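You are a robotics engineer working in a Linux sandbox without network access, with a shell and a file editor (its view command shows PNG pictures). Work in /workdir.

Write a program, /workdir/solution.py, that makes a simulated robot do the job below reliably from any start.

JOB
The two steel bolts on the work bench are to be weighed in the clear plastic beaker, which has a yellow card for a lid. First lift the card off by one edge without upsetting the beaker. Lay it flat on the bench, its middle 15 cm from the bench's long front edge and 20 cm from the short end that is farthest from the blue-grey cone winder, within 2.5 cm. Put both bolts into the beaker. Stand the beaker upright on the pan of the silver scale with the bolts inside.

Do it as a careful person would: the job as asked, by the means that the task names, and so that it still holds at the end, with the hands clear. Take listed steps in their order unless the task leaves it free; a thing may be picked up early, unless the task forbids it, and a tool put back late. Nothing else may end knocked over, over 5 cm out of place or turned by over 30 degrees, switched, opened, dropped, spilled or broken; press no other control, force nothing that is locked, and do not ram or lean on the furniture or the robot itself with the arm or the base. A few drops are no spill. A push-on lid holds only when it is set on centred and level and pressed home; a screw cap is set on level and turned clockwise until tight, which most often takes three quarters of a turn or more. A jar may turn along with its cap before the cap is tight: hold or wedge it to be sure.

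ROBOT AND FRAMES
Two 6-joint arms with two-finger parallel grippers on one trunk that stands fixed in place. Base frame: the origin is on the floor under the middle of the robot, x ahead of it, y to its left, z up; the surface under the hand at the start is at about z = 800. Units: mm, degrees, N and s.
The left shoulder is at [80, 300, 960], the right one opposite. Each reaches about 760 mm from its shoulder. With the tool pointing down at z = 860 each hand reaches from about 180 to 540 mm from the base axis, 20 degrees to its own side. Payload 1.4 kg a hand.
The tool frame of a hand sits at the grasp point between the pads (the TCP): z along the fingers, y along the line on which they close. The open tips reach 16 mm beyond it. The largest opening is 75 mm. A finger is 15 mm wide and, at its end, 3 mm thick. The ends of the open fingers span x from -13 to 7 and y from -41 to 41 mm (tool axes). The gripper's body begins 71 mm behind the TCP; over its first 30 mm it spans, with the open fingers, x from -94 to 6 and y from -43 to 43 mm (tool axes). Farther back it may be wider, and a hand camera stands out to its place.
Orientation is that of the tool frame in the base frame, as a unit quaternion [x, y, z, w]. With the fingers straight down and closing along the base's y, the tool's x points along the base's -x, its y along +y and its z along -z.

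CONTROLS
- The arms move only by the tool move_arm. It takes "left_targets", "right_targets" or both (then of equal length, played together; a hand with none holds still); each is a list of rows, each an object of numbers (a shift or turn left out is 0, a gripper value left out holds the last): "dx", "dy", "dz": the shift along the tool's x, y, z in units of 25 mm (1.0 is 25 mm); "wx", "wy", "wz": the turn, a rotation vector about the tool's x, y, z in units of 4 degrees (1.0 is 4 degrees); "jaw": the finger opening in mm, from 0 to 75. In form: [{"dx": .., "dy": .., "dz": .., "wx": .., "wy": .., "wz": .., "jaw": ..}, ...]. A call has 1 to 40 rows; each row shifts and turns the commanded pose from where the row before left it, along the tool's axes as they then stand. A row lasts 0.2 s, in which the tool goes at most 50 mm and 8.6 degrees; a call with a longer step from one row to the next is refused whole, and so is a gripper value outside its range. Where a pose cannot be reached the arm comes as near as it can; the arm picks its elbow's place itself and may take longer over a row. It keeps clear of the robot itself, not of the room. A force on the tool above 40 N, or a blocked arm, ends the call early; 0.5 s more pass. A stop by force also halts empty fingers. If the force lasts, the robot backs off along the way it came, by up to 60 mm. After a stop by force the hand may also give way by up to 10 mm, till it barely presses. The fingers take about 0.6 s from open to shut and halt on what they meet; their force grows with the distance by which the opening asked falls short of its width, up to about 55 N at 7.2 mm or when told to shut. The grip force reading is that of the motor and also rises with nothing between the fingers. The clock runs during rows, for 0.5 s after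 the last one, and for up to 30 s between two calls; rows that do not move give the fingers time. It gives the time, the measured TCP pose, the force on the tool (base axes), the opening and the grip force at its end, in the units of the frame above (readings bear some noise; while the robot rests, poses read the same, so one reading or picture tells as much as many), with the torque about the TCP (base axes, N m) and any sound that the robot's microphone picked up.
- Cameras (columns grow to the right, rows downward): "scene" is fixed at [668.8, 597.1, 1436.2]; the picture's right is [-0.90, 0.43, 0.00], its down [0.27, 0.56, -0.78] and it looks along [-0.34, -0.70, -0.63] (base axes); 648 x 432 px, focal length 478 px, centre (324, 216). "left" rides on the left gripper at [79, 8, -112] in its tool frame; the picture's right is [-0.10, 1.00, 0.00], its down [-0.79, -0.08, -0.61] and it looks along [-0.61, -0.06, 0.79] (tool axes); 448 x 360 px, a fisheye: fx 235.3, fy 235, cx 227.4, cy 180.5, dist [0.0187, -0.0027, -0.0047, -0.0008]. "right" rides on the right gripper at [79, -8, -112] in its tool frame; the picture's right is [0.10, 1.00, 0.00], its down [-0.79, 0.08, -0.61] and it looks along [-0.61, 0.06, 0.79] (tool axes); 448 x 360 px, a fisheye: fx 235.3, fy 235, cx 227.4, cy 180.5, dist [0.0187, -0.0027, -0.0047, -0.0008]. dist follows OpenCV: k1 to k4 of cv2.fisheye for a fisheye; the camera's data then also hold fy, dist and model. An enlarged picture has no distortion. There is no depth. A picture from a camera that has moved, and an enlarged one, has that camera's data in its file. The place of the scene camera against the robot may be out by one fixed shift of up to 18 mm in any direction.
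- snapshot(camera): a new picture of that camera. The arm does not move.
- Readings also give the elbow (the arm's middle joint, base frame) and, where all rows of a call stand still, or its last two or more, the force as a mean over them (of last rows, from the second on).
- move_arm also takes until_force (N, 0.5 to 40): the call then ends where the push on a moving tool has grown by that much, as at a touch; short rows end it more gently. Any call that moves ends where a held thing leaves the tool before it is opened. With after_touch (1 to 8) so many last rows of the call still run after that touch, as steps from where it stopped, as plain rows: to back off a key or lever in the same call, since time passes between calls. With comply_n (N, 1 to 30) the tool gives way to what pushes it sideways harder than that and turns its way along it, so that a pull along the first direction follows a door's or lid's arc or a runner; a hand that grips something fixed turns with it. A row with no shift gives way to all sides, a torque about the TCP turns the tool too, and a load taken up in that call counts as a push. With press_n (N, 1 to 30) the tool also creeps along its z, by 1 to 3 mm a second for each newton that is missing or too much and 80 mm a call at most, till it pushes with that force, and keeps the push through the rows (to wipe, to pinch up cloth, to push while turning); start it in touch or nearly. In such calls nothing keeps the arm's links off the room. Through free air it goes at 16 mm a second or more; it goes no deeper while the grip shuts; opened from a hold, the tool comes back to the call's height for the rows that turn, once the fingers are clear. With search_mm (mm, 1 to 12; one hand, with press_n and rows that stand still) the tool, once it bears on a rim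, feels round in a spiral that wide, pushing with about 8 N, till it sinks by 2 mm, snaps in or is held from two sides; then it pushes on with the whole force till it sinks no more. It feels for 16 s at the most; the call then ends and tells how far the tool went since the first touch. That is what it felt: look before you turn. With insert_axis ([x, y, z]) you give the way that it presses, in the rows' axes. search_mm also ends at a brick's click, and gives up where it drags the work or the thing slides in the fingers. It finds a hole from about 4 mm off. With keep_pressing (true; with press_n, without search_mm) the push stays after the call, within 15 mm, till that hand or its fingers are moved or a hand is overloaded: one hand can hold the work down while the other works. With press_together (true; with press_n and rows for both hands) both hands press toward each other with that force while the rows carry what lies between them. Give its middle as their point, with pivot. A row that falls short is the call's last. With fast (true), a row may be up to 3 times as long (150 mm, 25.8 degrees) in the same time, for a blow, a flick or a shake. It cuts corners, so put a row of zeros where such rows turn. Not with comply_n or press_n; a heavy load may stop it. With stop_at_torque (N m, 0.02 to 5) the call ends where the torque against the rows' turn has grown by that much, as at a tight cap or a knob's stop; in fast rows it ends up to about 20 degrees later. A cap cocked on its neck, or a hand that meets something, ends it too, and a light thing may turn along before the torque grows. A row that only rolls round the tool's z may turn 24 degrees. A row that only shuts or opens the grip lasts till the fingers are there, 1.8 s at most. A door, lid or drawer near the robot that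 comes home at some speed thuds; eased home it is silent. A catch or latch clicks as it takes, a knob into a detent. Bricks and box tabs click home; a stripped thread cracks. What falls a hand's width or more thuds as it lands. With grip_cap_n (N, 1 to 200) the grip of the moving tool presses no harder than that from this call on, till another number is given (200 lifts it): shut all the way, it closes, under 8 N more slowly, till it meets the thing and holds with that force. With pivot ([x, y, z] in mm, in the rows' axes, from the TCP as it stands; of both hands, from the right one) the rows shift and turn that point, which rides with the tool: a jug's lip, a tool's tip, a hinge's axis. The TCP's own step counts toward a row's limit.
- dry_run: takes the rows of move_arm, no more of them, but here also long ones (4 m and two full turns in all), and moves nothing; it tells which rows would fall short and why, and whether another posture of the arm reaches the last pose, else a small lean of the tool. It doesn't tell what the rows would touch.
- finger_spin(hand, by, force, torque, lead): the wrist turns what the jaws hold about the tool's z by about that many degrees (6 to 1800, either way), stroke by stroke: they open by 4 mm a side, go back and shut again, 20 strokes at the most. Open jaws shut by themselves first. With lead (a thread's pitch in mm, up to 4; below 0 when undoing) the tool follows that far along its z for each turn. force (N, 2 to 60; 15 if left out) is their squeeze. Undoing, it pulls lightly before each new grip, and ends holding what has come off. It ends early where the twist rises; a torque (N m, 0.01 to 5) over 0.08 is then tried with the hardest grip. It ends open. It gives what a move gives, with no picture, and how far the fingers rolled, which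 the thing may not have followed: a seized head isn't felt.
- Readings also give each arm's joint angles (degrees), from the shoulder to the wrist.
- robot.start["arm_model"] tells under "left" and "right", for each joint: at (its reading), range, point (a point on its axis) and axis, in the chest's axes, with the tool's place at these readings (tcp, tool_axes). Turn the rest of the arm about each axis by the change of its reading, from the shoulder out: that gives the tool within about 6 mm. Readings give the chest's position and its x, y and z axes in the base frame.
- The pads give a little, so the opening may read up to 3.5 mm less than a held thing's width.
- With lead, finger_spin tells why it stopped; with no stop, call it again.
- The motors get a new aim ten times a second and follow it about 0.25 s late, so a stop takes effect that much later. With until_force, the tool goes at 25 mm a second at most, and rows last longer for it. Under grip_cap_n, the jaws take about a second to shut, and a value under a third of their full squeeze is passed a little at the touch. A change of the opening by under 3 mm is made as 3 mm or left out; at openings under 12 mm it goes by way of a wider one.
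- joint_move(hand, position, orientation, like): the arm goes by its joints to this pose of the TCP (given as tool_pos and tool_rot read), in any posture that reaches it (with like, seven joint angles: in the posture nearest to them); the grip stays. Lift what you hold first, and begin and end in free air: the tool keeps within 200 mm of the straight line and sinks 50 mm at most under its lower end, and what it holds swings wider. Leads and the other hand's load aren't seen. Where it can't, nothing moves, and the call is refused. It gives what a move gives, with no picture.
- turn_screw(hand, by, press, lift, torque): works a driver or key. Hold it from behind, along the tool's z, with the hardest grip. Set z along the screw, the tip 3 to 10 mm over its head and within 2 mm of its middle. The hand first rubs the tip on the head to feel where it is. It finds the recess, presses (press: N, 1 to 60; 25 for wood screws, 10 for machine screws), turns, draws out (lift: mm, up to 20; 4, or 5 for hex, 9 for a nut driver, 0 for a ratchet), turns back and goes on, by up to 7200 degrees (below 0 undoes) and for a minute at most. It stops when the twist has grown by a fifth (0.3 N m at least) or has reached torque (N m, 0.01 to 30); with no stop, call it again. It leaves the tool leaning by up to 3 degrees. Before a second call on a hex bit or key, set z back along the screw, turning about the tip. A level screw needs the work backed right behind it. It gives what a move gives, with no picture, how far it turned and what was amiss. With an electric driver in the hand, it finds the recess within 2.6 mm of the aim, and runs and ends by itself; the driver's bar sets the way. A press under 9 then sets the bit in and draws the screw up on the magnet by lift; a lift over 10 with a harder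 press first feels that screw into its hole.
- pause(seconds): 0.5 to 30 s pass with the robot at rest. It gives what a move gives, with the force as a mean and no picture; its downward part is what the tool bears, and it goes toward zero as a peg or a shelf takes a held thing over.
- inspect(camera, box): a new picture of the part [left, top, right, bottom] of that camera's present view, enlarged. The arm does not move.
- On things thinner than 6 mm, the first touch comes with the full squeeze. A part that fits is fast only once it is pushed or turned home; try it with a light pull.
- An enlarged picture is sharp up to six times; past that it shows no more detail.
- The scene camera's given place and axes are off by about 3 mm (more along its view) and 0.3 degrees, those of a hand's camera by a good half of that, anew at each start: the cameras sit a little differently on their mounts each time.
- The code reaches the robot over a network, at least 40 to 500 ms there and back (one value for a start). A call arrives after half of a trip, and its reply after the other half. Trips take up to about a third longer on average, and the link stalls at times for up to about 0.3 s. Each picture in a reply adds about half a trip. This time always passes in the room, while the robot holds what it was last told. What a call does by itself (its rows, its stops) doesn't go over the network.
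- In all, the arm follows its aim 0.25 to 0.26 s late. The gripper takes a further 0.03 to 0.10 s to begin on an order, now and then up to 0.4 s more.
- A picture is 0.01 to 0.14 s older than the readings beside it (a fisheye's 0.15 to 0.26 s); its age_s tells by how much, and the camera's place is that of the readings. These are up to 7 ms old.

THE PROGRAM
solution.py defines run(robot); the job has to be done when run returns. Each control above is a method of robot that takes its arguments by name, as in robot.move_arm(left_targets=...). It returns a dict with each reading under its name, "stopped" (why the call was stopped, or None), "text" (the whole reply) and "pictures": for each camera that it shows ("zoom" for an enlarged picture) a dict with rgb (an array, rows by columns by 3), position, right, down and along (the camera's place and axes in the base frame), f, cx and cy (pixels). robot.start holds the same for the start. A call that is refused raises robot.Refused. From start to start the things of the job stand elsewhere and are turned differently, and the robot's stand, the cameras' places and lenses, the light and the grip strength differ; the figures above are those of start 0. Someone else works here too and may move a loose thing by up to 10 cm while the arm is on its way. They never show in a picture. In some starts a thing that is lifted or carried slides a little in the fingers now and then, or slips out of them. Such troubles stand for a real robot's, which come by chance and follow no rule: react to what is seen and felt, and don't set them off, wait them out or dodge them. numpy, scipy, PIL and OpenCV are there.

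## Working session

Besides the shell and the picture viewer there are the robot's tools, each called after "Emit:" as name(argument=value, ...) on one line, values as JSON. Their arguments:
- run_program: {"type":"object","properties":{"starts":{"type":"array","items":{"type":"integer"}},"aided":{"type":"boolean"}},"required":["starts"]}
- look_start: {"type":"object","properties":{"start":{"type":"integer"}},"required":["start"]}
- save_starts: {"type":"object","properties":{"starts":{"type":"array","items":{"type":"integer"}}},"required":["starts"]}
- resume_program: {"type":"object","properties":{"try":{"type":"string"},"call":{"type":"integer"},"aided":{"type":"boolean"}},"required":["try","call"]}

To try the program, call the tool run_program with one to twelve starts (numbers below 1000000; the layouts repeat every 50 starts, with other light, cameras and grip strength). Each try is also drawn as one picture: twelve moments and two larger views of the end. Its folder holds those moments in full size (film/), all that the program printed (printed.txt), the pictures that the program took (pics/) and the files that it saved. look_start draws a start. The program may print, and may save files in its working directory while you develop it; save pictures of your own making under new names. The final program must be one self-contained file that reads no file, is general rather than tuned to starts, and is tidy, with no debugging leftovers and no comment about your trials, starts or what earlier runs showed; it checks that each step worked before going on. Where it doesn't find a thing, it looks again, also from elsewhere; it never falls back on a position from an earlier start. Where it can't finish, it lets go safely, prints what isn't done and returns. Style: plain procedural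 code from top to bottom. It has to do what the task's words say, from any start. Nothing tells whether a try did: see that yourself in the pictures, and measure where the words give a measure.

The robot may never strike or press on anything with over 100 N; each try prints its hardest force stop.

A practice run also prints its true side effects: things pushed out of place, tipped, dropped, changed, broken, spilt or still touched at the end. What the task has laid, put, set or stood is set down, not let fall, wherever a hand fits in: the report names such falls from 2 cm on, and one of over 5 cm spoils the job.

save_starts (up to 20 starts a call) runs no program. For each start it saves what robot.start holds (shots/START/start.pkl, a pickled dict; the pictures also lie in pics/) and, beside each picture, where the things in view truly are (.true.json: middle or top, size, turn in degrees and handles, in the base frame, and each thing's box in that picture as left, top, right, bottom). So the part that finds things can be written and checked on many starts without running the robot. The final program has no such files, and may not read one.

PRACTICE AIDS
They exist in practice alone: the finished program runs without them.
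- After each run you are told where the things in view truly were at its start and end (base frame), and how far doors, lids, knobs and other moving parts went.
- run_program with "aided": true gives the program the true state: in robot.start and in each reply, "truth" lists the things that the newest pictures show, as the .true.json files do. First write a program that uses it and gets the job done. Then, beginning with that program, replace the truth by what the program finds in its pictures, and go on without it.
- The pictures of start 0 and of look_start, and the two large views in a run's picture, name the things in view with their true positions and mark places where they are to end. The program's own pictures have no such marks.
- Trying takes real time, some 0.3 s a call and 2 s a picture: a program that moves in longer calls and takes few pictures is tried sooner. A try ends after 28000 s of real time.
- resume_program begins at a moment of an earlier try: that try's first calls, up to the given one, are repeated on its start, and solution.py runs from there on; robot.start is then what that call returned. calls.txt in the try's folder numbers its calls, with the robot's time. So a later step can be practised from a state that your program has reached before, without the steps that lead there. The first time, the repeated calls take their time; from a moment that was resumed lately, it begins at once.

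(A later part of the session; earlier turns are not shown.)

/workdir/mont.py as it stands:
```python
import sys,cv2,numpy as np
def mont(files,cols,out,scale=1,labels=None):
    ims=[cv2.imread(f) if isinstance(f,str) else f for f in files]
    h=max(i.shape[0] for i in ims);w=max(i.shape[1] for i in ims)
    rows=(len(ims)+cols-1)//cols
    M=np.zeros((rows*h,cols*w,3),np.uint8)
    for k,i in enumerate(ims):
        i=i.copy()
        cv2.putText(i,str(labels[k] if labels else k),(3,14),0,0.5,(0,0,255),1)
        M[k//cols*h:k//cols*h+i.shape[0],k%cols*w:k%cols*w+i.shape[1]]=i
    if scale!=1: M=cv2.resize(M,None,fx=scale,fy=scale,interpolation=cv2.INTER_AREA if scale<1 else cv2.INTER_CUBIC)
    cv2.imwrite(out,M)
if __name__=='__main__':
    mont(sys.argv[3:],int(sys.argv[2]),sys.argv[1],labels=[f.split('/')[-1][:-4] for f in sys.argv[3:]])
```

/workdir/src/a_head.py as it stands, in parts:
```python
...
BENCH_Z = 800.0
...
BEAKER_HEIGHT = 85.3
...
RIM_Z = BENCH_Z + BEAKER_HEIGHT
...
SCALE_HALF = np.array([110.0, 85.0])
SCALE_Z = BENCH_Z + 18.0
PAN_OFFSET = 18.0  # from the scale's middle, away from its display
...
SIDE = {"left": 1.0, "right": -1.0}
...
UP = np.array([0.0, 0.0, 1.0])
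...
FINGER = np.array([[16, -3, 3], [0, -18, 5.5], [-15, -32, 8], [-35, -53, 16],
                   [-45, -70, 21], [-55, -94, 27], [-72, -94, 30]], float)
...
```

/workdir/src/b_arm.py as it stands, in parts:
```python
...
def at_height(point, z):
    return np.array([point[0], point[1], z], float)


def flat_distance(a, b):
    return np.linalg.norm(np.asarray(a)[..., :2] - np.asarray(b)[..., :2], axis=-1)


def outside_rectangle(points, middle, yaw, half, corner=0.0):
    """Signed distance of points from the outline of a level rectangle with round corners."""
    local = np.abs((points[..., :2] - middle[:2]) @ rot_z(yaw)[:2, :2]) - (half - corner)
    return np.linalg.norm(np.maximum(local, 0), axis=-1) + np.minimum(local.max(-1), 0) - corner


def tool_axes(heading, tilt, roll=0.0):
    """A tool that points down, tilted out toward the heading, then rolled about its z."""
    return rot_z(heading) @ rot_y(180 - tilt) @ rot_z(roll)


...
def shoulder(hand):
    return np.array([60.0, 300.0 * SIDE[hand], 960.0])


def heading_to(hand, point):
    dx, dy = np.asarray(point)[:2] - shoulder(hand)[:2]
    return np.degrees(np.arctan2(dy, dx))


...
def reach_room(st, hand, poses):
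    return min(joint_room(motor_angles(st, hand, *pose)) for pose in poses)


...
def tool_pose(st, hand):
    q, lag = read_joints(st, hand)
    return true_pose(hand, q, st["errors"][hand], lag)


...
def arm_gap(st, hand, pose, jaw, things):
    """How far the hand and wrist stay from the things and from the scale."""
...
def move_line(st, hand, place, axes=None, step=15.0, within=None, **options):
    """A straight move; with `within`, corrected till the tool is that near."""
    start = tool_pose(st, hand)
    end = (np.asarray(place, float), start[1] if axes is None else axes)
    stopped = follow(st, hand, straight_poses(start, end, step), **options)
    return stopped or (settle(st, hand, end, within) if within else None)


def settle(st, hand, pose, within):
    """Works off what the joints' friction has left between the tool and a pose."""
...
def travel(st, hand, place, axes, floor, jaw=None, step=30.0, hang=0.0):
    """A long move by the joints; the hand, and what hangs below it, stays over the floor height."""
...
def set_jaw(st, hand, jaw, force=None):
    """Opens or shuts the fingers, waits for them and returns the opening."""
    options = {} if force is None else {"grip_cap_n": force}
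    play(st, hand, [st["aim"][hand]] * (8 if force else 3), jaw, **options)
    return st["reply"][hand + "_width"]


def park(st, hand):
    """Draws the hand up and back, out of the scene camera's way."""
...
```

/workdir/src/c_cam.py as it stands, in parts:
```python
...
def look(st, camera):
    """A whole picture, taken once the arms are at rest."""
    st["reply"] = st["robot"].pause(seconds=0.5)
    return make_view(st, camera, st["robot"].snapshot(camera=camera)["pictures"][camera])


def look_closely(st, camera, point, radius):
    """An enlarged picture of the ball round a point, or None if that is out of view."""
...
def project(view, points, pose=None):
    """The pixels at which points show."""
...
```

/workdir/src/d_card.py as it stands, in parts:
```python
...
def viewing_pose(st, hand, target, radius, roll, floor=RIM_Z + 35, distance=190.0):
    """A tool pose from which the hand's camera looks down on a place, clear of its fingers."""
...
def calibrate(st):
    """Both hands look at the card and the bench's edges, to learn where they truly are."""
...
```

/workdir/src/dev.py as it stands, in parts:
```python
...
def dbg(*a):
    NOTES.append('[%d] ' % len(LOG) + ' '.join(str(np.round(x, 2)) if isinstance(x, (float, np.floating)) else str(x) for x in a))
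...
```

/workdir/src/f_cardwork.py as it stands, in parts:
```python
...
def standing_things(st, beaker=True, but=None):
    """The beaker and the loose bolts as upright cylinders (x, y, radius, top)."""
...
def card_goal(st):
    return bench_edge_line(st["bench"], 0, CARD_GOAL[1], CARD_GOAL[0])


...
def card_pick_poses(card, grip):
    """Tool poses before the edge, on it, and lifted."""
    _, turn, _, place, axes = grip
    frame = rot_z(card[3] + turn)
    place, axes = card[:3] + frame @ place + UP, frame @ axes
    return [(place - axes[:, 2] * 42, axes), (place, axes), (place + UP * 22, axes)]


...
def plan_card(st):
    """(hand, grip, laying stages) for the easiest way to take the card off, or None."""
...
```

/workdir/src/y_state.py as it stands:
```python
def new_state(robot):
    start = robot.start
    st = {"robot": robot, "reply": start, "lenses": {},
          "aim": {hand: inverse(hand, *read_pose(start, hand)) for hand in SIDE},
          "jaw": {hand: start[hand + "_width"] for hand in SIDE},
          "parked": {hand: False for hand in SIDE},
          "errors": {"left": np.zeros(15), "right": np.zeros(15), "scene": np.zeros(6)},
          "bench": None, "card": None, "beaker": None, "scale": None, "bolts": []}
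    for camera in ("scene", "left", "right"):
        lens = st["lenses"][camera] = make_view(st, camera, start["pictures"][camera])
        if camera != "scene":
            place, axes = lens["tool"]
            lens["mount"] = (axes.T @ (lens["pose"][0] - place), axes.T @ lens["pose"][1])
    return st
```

```bash
cd /workdir/src; cat > t2.py <<'E'
def truth_update(st):
    if 'off' not in st: st['off'] = np.r_[st['card'][:2] - TRUTH['batch record card'][0]['centre'][:2], 0]
    o = st['off']
    st['beaker'] = np.r_[(TRUTH['measuring beaker'][0]['centre'] + o)[:2], BENCH_Z]
    st['scale'] = np.r_[(TRUTH['bench scale'][0]['centre'] + o)[:2], 0]
    st['bolts'] = [dict(place=t['centre'] + o, axis=None) for t in TRUTH['steel bolt'] if flat_distance(t['centre'] + o, st['beaker']) > 33]

def tell(st, tag):
    for n in ('batch record card', 'measuring beaker', 'steel bolt'):
        dbg(tag, n, [(t['centre'], t.get('yaw'), t.get('tilt')) for t in TRUTH[n]])

def wedge_pose(point, heading, tilt):
    axes = tool_axes(heading, tilt)
    return point - axes @ [0, 0, 10], axes

def pick_pose(st, hand, point, tilts):
    for tilt in tilts:
        for swing in (0, 20, -20, 40, -40):
            h = heading_to(hand, point) + swing
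            if reach_room(st, hand, [wedge_pose(point, h, tilt), wedge_pose(at_height(point, 925), h, tilt)]) > 4 and arm_gap(st, hand, wedge_pose(point, h, tilt), 35, [t for t in standing_things(st) if flat_distance(t, point) > 20]) > 5: return h, tilt
    return None

def carry_beaker(st, hand, to):
    b = st['beaker']
    for tilt in range(25, 76, 5):
        P = [(at_height(p, p[2] + BEAKER_HEIGHT - 10), tool_axes(heading_to(hand, p), tilt)) for p in (b, to)]
        if reach_room(st, hand, P + [(p + UP * 50, a) for p, a in P]) > 5: break
    dbg('beaker tilt', tilt)
    (p, a), (p2, a2) = P
    vp = viewing_pose(st, hand, b + UP * 50, 45, 0, distance=170)
    travel(st, hand, *vp, RIM_Z + 20, jaw=75); look(st, hand); look_closely(st, hand, b + UP * 45, 70)
    travel(st, hand, p + UP * 45 - a[:, 2] * 15, a, RIM_Z + 12, jaw=75); settle(st, hand, (p + UP * 45 - a[:, 2] * 15, a), 1.5)
    look(st, hand); look_closely(st, hand, b + UP * 55, 70)
    move_line(st, hand, p, a, step=8, within=1.5)
    look(st, hand); tell(st, 'around')
    dbg('beaker width', set_jaw(st, hand, 0, 8), st['reply'][hand + '_grip_force'])
    z = max(b[2], to[2]) + 35 + BEAKER_HEIGHT - 10
    move_line(st, hand, at_height(p, z), a, step=8); look(st, hand); look(st, 'scene'); tell(st, 'lifted')
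    move_line(st, hand, at_height(p2, z), a2, step=15, within=4)
    move_line(st, hand, p2 + UP * 8, a2, step=8); move_line(st, hand, p2 - UP, a2, step=3, within=2); look(st, hand); tell(st, 'down')
    set_jaw(st, hand, 75)
    move_line(st, hand, p2 + UP * 55 - a2[:, 2] * 15, a2, step=8); look(st, hand)
    park(st, hand); look(st, 'scene'); look_closely(st, 'scene', to + UP * 40, 75); tell(st, 'beaker moved'); truth_update(st)

def run(robot):
    st = new_state(robot)
    for hand in SIDE: park(st, hand)
    ok = calibrate(st)
    dbg(ok, st['card'], TRUTH['batch record card'][0]['centre'], st['bench'], TRUTH['work bench top'][0]['top'])
    for k, e in st['errors'].items(): dbg(k, e)
    truth_update(st)
    for b in st['bolts']: look_closely(st, 'scene', b['place'], 45)
    hand, grip, stages = plan_card(st); dbg(hand, grip[:2])
    before, on, lifted = card_pick_poses(st['card'], grip)
    travel(st, hand, before[0] + UP * 70, before[1], RIM_Z + 15, jaw=35)
    look(st, hand)
    move_line(st, hand, *before, within=2); look(st, hand); look_closely(st, 'scene', st['card'][:3], 110)
    move_line(st, hand, *on, step=8, within=1.5); dbg('on', tool_pose(st, hand)[0] - on[0]); look(st, hand)
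    dbg('card width', set_jaw(st, hand, 0, 20), st['reply'][hand + '_grip_force']); look_closely(st, 'scene', st['card'][:3], 110); tell(st, 'pinched')
    move_line(st, hand, *lifted, step=6); look(st, hand); look_closely(st, 'scene', st['card'][:3], 110); tell(st, 'lifted')
    move_line(st, hand, lifted[0] + UP * 45, lifted[1], step=12)
    travel(st, hand, stages[0][0][0] + UP * 80, stages[0][0][1], RIM_Z + 20); look(st, hand)
    for k, (pose, jaw) in enumerate(stages):
        if jaw != st['jaw'][hand]: set_jaw(st, hand, jaw)
        move_line(st, hand, *pose, step=8 if k else 15, within=2.0); dbg('stage', k, tool_pose(st, hand)[0] - pose[0], st['reply'][hand + '_ft_force'])
        if k in (1, 2, 4, 5): look_closely(st, 'scene', card_goal(st) + UP * 20, 110); dbg([(t['centre'], t.get('tilt')) for t in TRUTH['batch record card']])
        if k in (0,): look(st, hand)
    move_line(st, hand, tool_pose(st, hand)[0] + UP * 60); park(st, hand)
    look(st, 'scene'); look_closely(st, 'scene', st['beaker'] + UP * 40, 75); tell(st, 'laid'); truth_update(st)
    if min(flat_distance(st['beaker'], shoulder(h)) for h in SIDE) > 540:
        spots = [np.array([x, y, BENCH_Z]) for x in range(int(st['bench'][0]) + 60, 520, 10) for y in range(-100, 60, 10)]
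        spots = [s for s in spots if min(flat_distance(s, b['place']) for b in st['bolts']) > 80 and outside_rectangle(s, st['scale'], 0, SCALE_HALF) > 60 and flat_distance(s, card_goal(st)) > 120 and min(flat_distance(s, shoulder(h)) for h in SIDE) < 530]
        if spots:
            carry_beaker(st, min(SIDE, key=lambda h: flat_distance(st['beaker'], shoulder(h))), min(spots, key=lambda s: flat_distance(s, st['beaker']) + max(flat_distance(s, shoulder(h)) for h in SIDE)))
    for n in range(len(st['bolts'])):
        if not st['bolts']: break
        bolt = st['bolts'][0]; point = at_height(bolt['place'], 821)
        hand = min(SIDE, key=lambda h: max(flat_distance(point, shoulder(h)), flat_distance(st['beaker'], shoulder(h))))
        h2, tilt = pick_pose(st, hand, at_height(st['beaker'], 880), (22, 28, 34, 40, 46, 52))
        h, tilt1 = pick_pose(st, hand, point, (tilt, tilt + 6, tilt + 12)); dbg('bolt', hand, tilt, tilt1)
        p, a = wedge_pose(point, h, tilt1)
        travel(st, hand, p + UP * 45, a, RIM_Z + 15, jaw=35); settle(st, hand, (p + UP * 45, a), 2)
        look(st, hand); look_closely(st, hand, bolt['place'], 32)
        move_line(st, hand, p, a, step=8, within=1.2); dbg('at bolt', tool_pose(st, hand)[0] - p); look_closely(st, hand, bolt['place'], 32)
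        dbg('bolt width', set_jaw(st, hand, 0, 20), st['reply'][hand + '_grip_force'])
        move_line(st, hand, p + UP * 25, a, step=8); look_closely(st, hand, bolt['place'] + UP * 25, 32); tell(st, 'bolt up'); dbg(tool_pose(st, hand)[0] + a @ [0, 0, 10] - st['off'])
        over = wedge_pose(at_height(st['beaker'], 925), h2, tilt)
        move_line(st, hand, at_height(p, over[0][2]), a); travel(st, hand, *over, RIM_Z + 20); settle(st, hand, over, 1.5)
        look(st, hand); look_closely(st, hand, st['beaker'] + UP * 55, 60)
        inside = wedge_pose(at_height(st['beaker'], (893, 850)[n]), h2, tilt)
        move_line(st, hand, *inside, step=6, within=1.5); look_closely(st, hand, st['beaker'] + UP * 55, 60); tell(st, 'inside')
        set_jaw(st, hand, 16)
        move_line(st, hand, *over, step=10); look_closely(st, hand, st['beaker'] + UP * 40, 60)
        park(st, hand); look(st, 'scene'); look_closely(st, 'scene', st['beaker'] + UP * 40, 75); tell(st, 'bolt in'); truth_update(st)
    carry_beaker(st, 'left', np.r_[st['scale'][:2] + [PAN_OFFSET, 0], SCALE_Z])
E
cat a_head.py b_arm.py c_cam.py d_card.py f_cardwork.py y_state.py t2.py dev.py > ../solution.py; cd ..; python3 -c "import solution"
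```

```text
(no output)
```

Emit:
run_program(starts=[0], aided=true)

```text
start 0: the program ran to its end; ended at 113 s after 91 calls; force stops 0; side effects: none; picture: runs/008_start0/film.png
truly, at the start (base frame, mm): batch record card middle [489.0, -50.0, 886.0], turned 129.0 degrees; work bench top top [570.0, 350.0, 800.0], turned -90.0 degrees; steel bolt middle [479.0, 27.0, 813.0], turned -116.0 degrees; measuring beaker middle [489.0, -50.0, 843.0], turned 129.0 degrees; steel bolt middle [391.0, -37.0, 813.0], turned 98.0 degrees; bench scale pan top [558.0, 200.0, 818.0], turned -90.0 degrees; bench scale tare button middle [454.0, 145.0, 819.0], slid to -0.0 (shut 0.0, open 2.0); bench scale middle [540.0, 200.0, 809.0], turned -90.0 degrees; quilt swatch middle [710.0, 210.0, 808.0]; thickness gauge needle middle [726.0, 397.0, 935.0], turned to 298.8 degrees (shut -5.0, open 305.0); gauge plunger middle [760.0, 400.0, 983.0], slid to 49.8 (shut 0.0, open 50.0); nearly empty cone middle [710.0, 590.0, 884.0], turned 50.0 degrees
truly, at the end (base frame, mm): batch record card middle [497.0, -194.0, 801.0], turned 106.0 degrees; work bench top top [570.0, 350.0, 800.0], turned -90.0 degrees; steel bolt middle [479.0, 27.0, 813.0], turned -116.0 degrees; measuring beaker middle [489.0, -50.0, 843.0], turned 129.0 degrees; steel bolt middle [391.0, -37.0, 813.0], turned 98.0 degrees; bench scale pan top [558.0, 200.0, 818.0], turned -90.0 degrees; bench scale tare button middle [454.0, 145.0, 819.0], slid to -0.0 (shut 0.0, open 2.0); bench scale middle [540.0, 200.0, 809.0], turned -90.0 degrees
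truly, parts that move: bench scale tare button slides from 0 (shut) to 2 (open) mm: -0 at the start, -0 to -0 on the way, -0 at the end; thickness gauge needle turns from -5 (shut) to 305 (open) degrees: 298.8 at the start, 298.8 to 298.8 on the way, 298.8 at the end; gauge plunger slides from 0 (shut) to 50 (open) mm: 49.8 at the start, 49.8 to 49.8 on the way, 49.8 at the end
Traceback (most recent call last):
  File "solution.py", line 909, in run
    try: _run(Proxy(robot))
         ~~~~^^^^^^^^^^^^^^
  File "solution.py", line 864, in run
    h, tilt1 = pick_pose(st, hand, point, (tilt, tilt + 6, tilt + 12)); dbg('bolt', hand, tilt, tilt1)
    ^^^^^^^^
TypeError: cannot unpack non-iterable NoneType object
```

```bash
cd /workdir; grep -v "steel bolt" runs/008_start0/notes.txt | head -32 | cut -c1-200; python3 mont.py v/a.png 4 $(ls runs/008_start0/pics/*.png | tail -16); python3 -c "
import cv2;i=cv2.imread('v/a.png');cv2.imwrite('v/a.png',cv2.resize(i,None,fx=.7,fy=.7,interpolation=cv2.INTER_AREA))"
```

```text
[32] True [490.5 -50.5 885.5 128.8] [489.0, -50.0, 886.0] [ 341.4 -400.9    0. ] [570.0, 350.0, 800.0]
[32] left [ 0.1 -0.1 -0.   0.7 -0.6  0.4 -0.1  2.  -0.3  2.9  1.1 -4.2  0.1  0.   0.1]
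[32] right [-0.1 -0.   0.6  1.1 -1.  -3.1  0.1 -3.  -0.9  2.3  1.1  0.6 -0.1 -0.1 -0. ]
[32] scene [14.7 11.7  4.1 -0.   0.1 -0.1]
[36] right (26.0, 270)
[47] on [ 0.6  0.8 -0.7]
[50] card width 1.6 29.9
[52] pinched batch record card [([489.0, -50.0, 889.0], 129.0, 1)]
[52] pinched measuring beaker [([489.0, -50.0, 843.0], 129.0, 0)]
[57] lifted batch record card [([488.0, -50.0, 902.0], 129.0, 1)]
[57] lifted measuring beaker [([489.0, -50.0, 843.0], 129.0, 0)]
[63] stage 0 [ 0.3 -0.3 -0.6] [0.2, -0.2, 3.2]
[67] stage 1 [ 0.1 -0.3 -0.5] [-2.0, 0.7, 1.5]
[69] [([494.0, -199.0, 822.0], 23)]
[72] stage 2 [ 0.7 -0.3  0.7] [-0.6, 0.8, -2.6]
[74] [([494.0, -197.0, 816.0], 15)]
[76] stage 3 [ 0.3  0.2 -1.3] [-0.4, -0.5, -1.7]
[78] stage 4 [-0.4  0.9  1.5] [-1.7, 1.7, -2.0]
[80] [([495.0, -193.0, 810.0], 8)]
[83] stage 5 [-0.2  0.3  0.9] [3.9, -1.3, -1.3]
[85] [([497.0, -194.0, 801.0], 0)]
[91] laid batch record card [([497.0, -194.0, 801.0], 106.0, 0)]
[91] laid measuring beaker [([489.0, -50.0, 843.0], 129.0, 0)]
[91] Traceback (most recent call last):
  File "solution.py", line 909, in run
    try: _run(Proxy(robot))
         ~~~~^^^^^^^^^^^^^^
  File "solution.py", line 864, in run
    h, tilt1 = pick_pose(st, hand, point, (tilt, tilt + 6, tilt + 12)); dbg('bolt', hand, tilt, tilt1)
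    ^^^^^^^^
TypeError: cannot unpack non-iterable NoneType object
```

View /workdir/v/a.png

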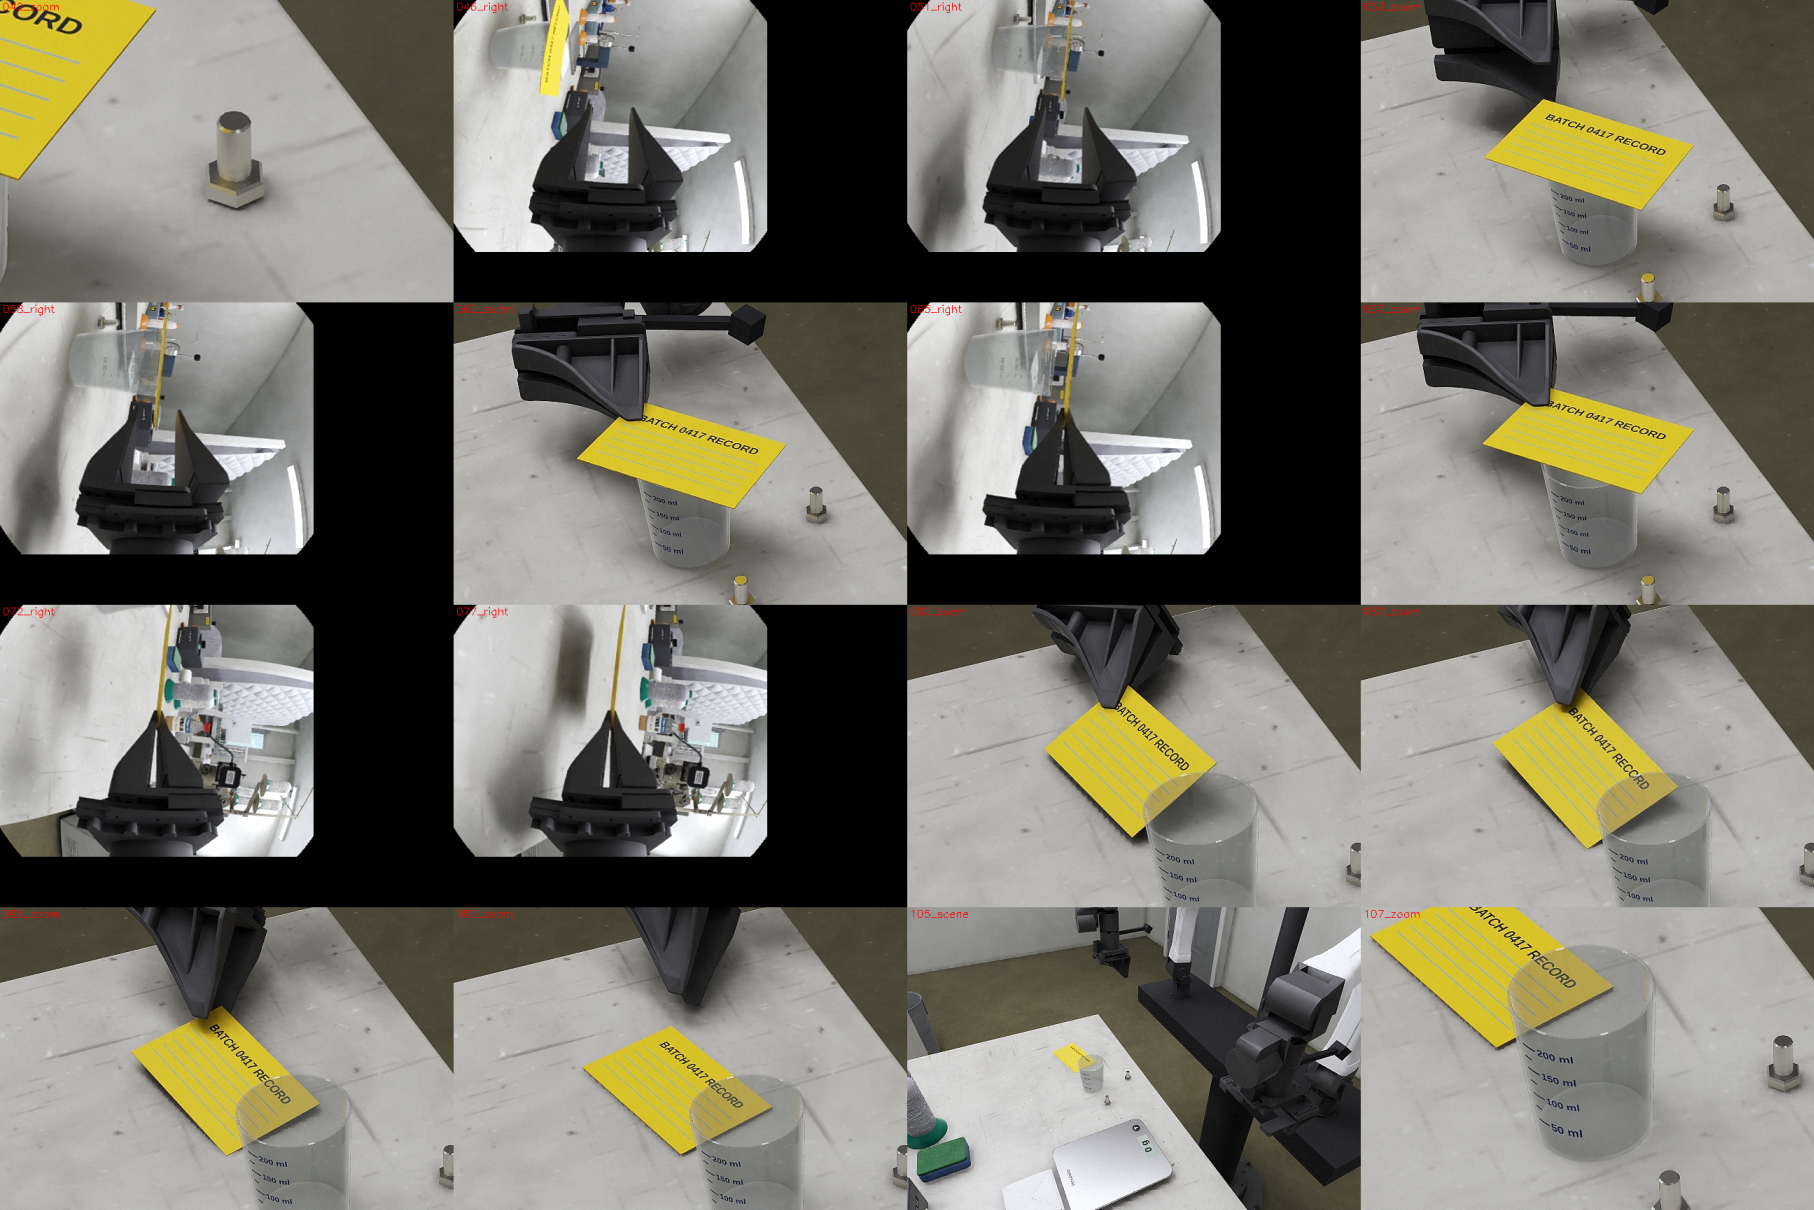

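```bash
cd /workdir; cat > ld.py <<'E'
import pickle,glob,sys,time,os,numpy as np,cv2
from mont import mont
np.set_printoptions(precision=1,suppress=True,linewidth=200)
for f in sorted(glob.glob('/workdir/src/[a-h]_*.py')): exec(open(f).read())
def load(run):
    LOG,V,st=pickle.load(open(run+'/log.pkl','rb'))
    for v in V: v['grey']=v['rgb'].astype(np.float32).mean(-1)
    return LOG,V,st
def ring(c,r,z,n=90):
    a=np.linspace(0,2*np.pi,n); return np.stack([c[0]+r*np.cos(a),c[1]+r*np.sin(a),np.full(n,z)],-1)
def dots(im,uv,col,s=1,r=0):
    for u in np.atleast_2d(uv): cv2.circle(im,(int(round((u[0]+.5)*s-.5)),int(round((u[1]+.5)*s-.5))),r,col,-1)
def bgr(v,s=1): return cv2.resize(v['rgb'][...,::-1].copy(),None,fx=s,fy=s,interpolation=cv2.INTER_CUBIC)
E
python3 - <<'E'
from ld import *
LOG,V,st=load('runs/008_start0'); v=V[-1]; im=bgr(v,3); im=np.clip((im.astype(float)-90)*2.2,0,255).astype(np.uint8)
c=st['beaker']
for r,z,col in((33.5,RIM_Z,(0,0,255)),(28.5,800,(0,200,0))): dots(im,project(v,ring(c,r,z,40)),col,3,2)
cv2.imwrite('v/a.png',im[100:1200,550:1400])
for R in (31,32,33):
  for tilt in (10,16,22,28,34,40,46):
    a=tool_axes(0,tilt); out=[]
    for jaw,tol in((10,3),(14,1.5),(10,5)):
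        P=np.vstack([np.array([[x,s*(jaw/2+np.interp(-z,-FINGER[:,0],FINGER[:,2])),z] for s in(-1,1) for x in np.linspace(np.interp(-z,-FINGER[:,0],FINGER[:,1]),7,12)]) for z in np.arange(16,-72,-1.)])@a.T; P[:,2]-=P[:,2].min()
        for d in range(70,10,-1):
            Q=P[P[:,2]<d]; (x,y),r=cv2.minEnclosingCircle(Q[:,:2].astype(np.float32))
            if r<R-tol: break
        out.append((d,round(x,1)))
    if R==32: print(R,tilt,out)
E
```

```text
32 10 [(45, 9.9), (45, 9.7), (41, 9.1)]
32 16 [(47, 5.6), (48, 5.0), (43, 4.6)]
32 22 [(47, 0.4), (48, 0.2), (44, 0.5)]
32 28 [(47, -4.7), (47, -5.1), (43, -3.4)]
32 34 [(44, -8.2), (45, -9.0), (41, -6.7)]
32 40 [(42, -11.7), (42, -12.1), (39, -9.9)]
32 46 [(38, -14.1), (38, -14.8), (35, -12.1)]
```

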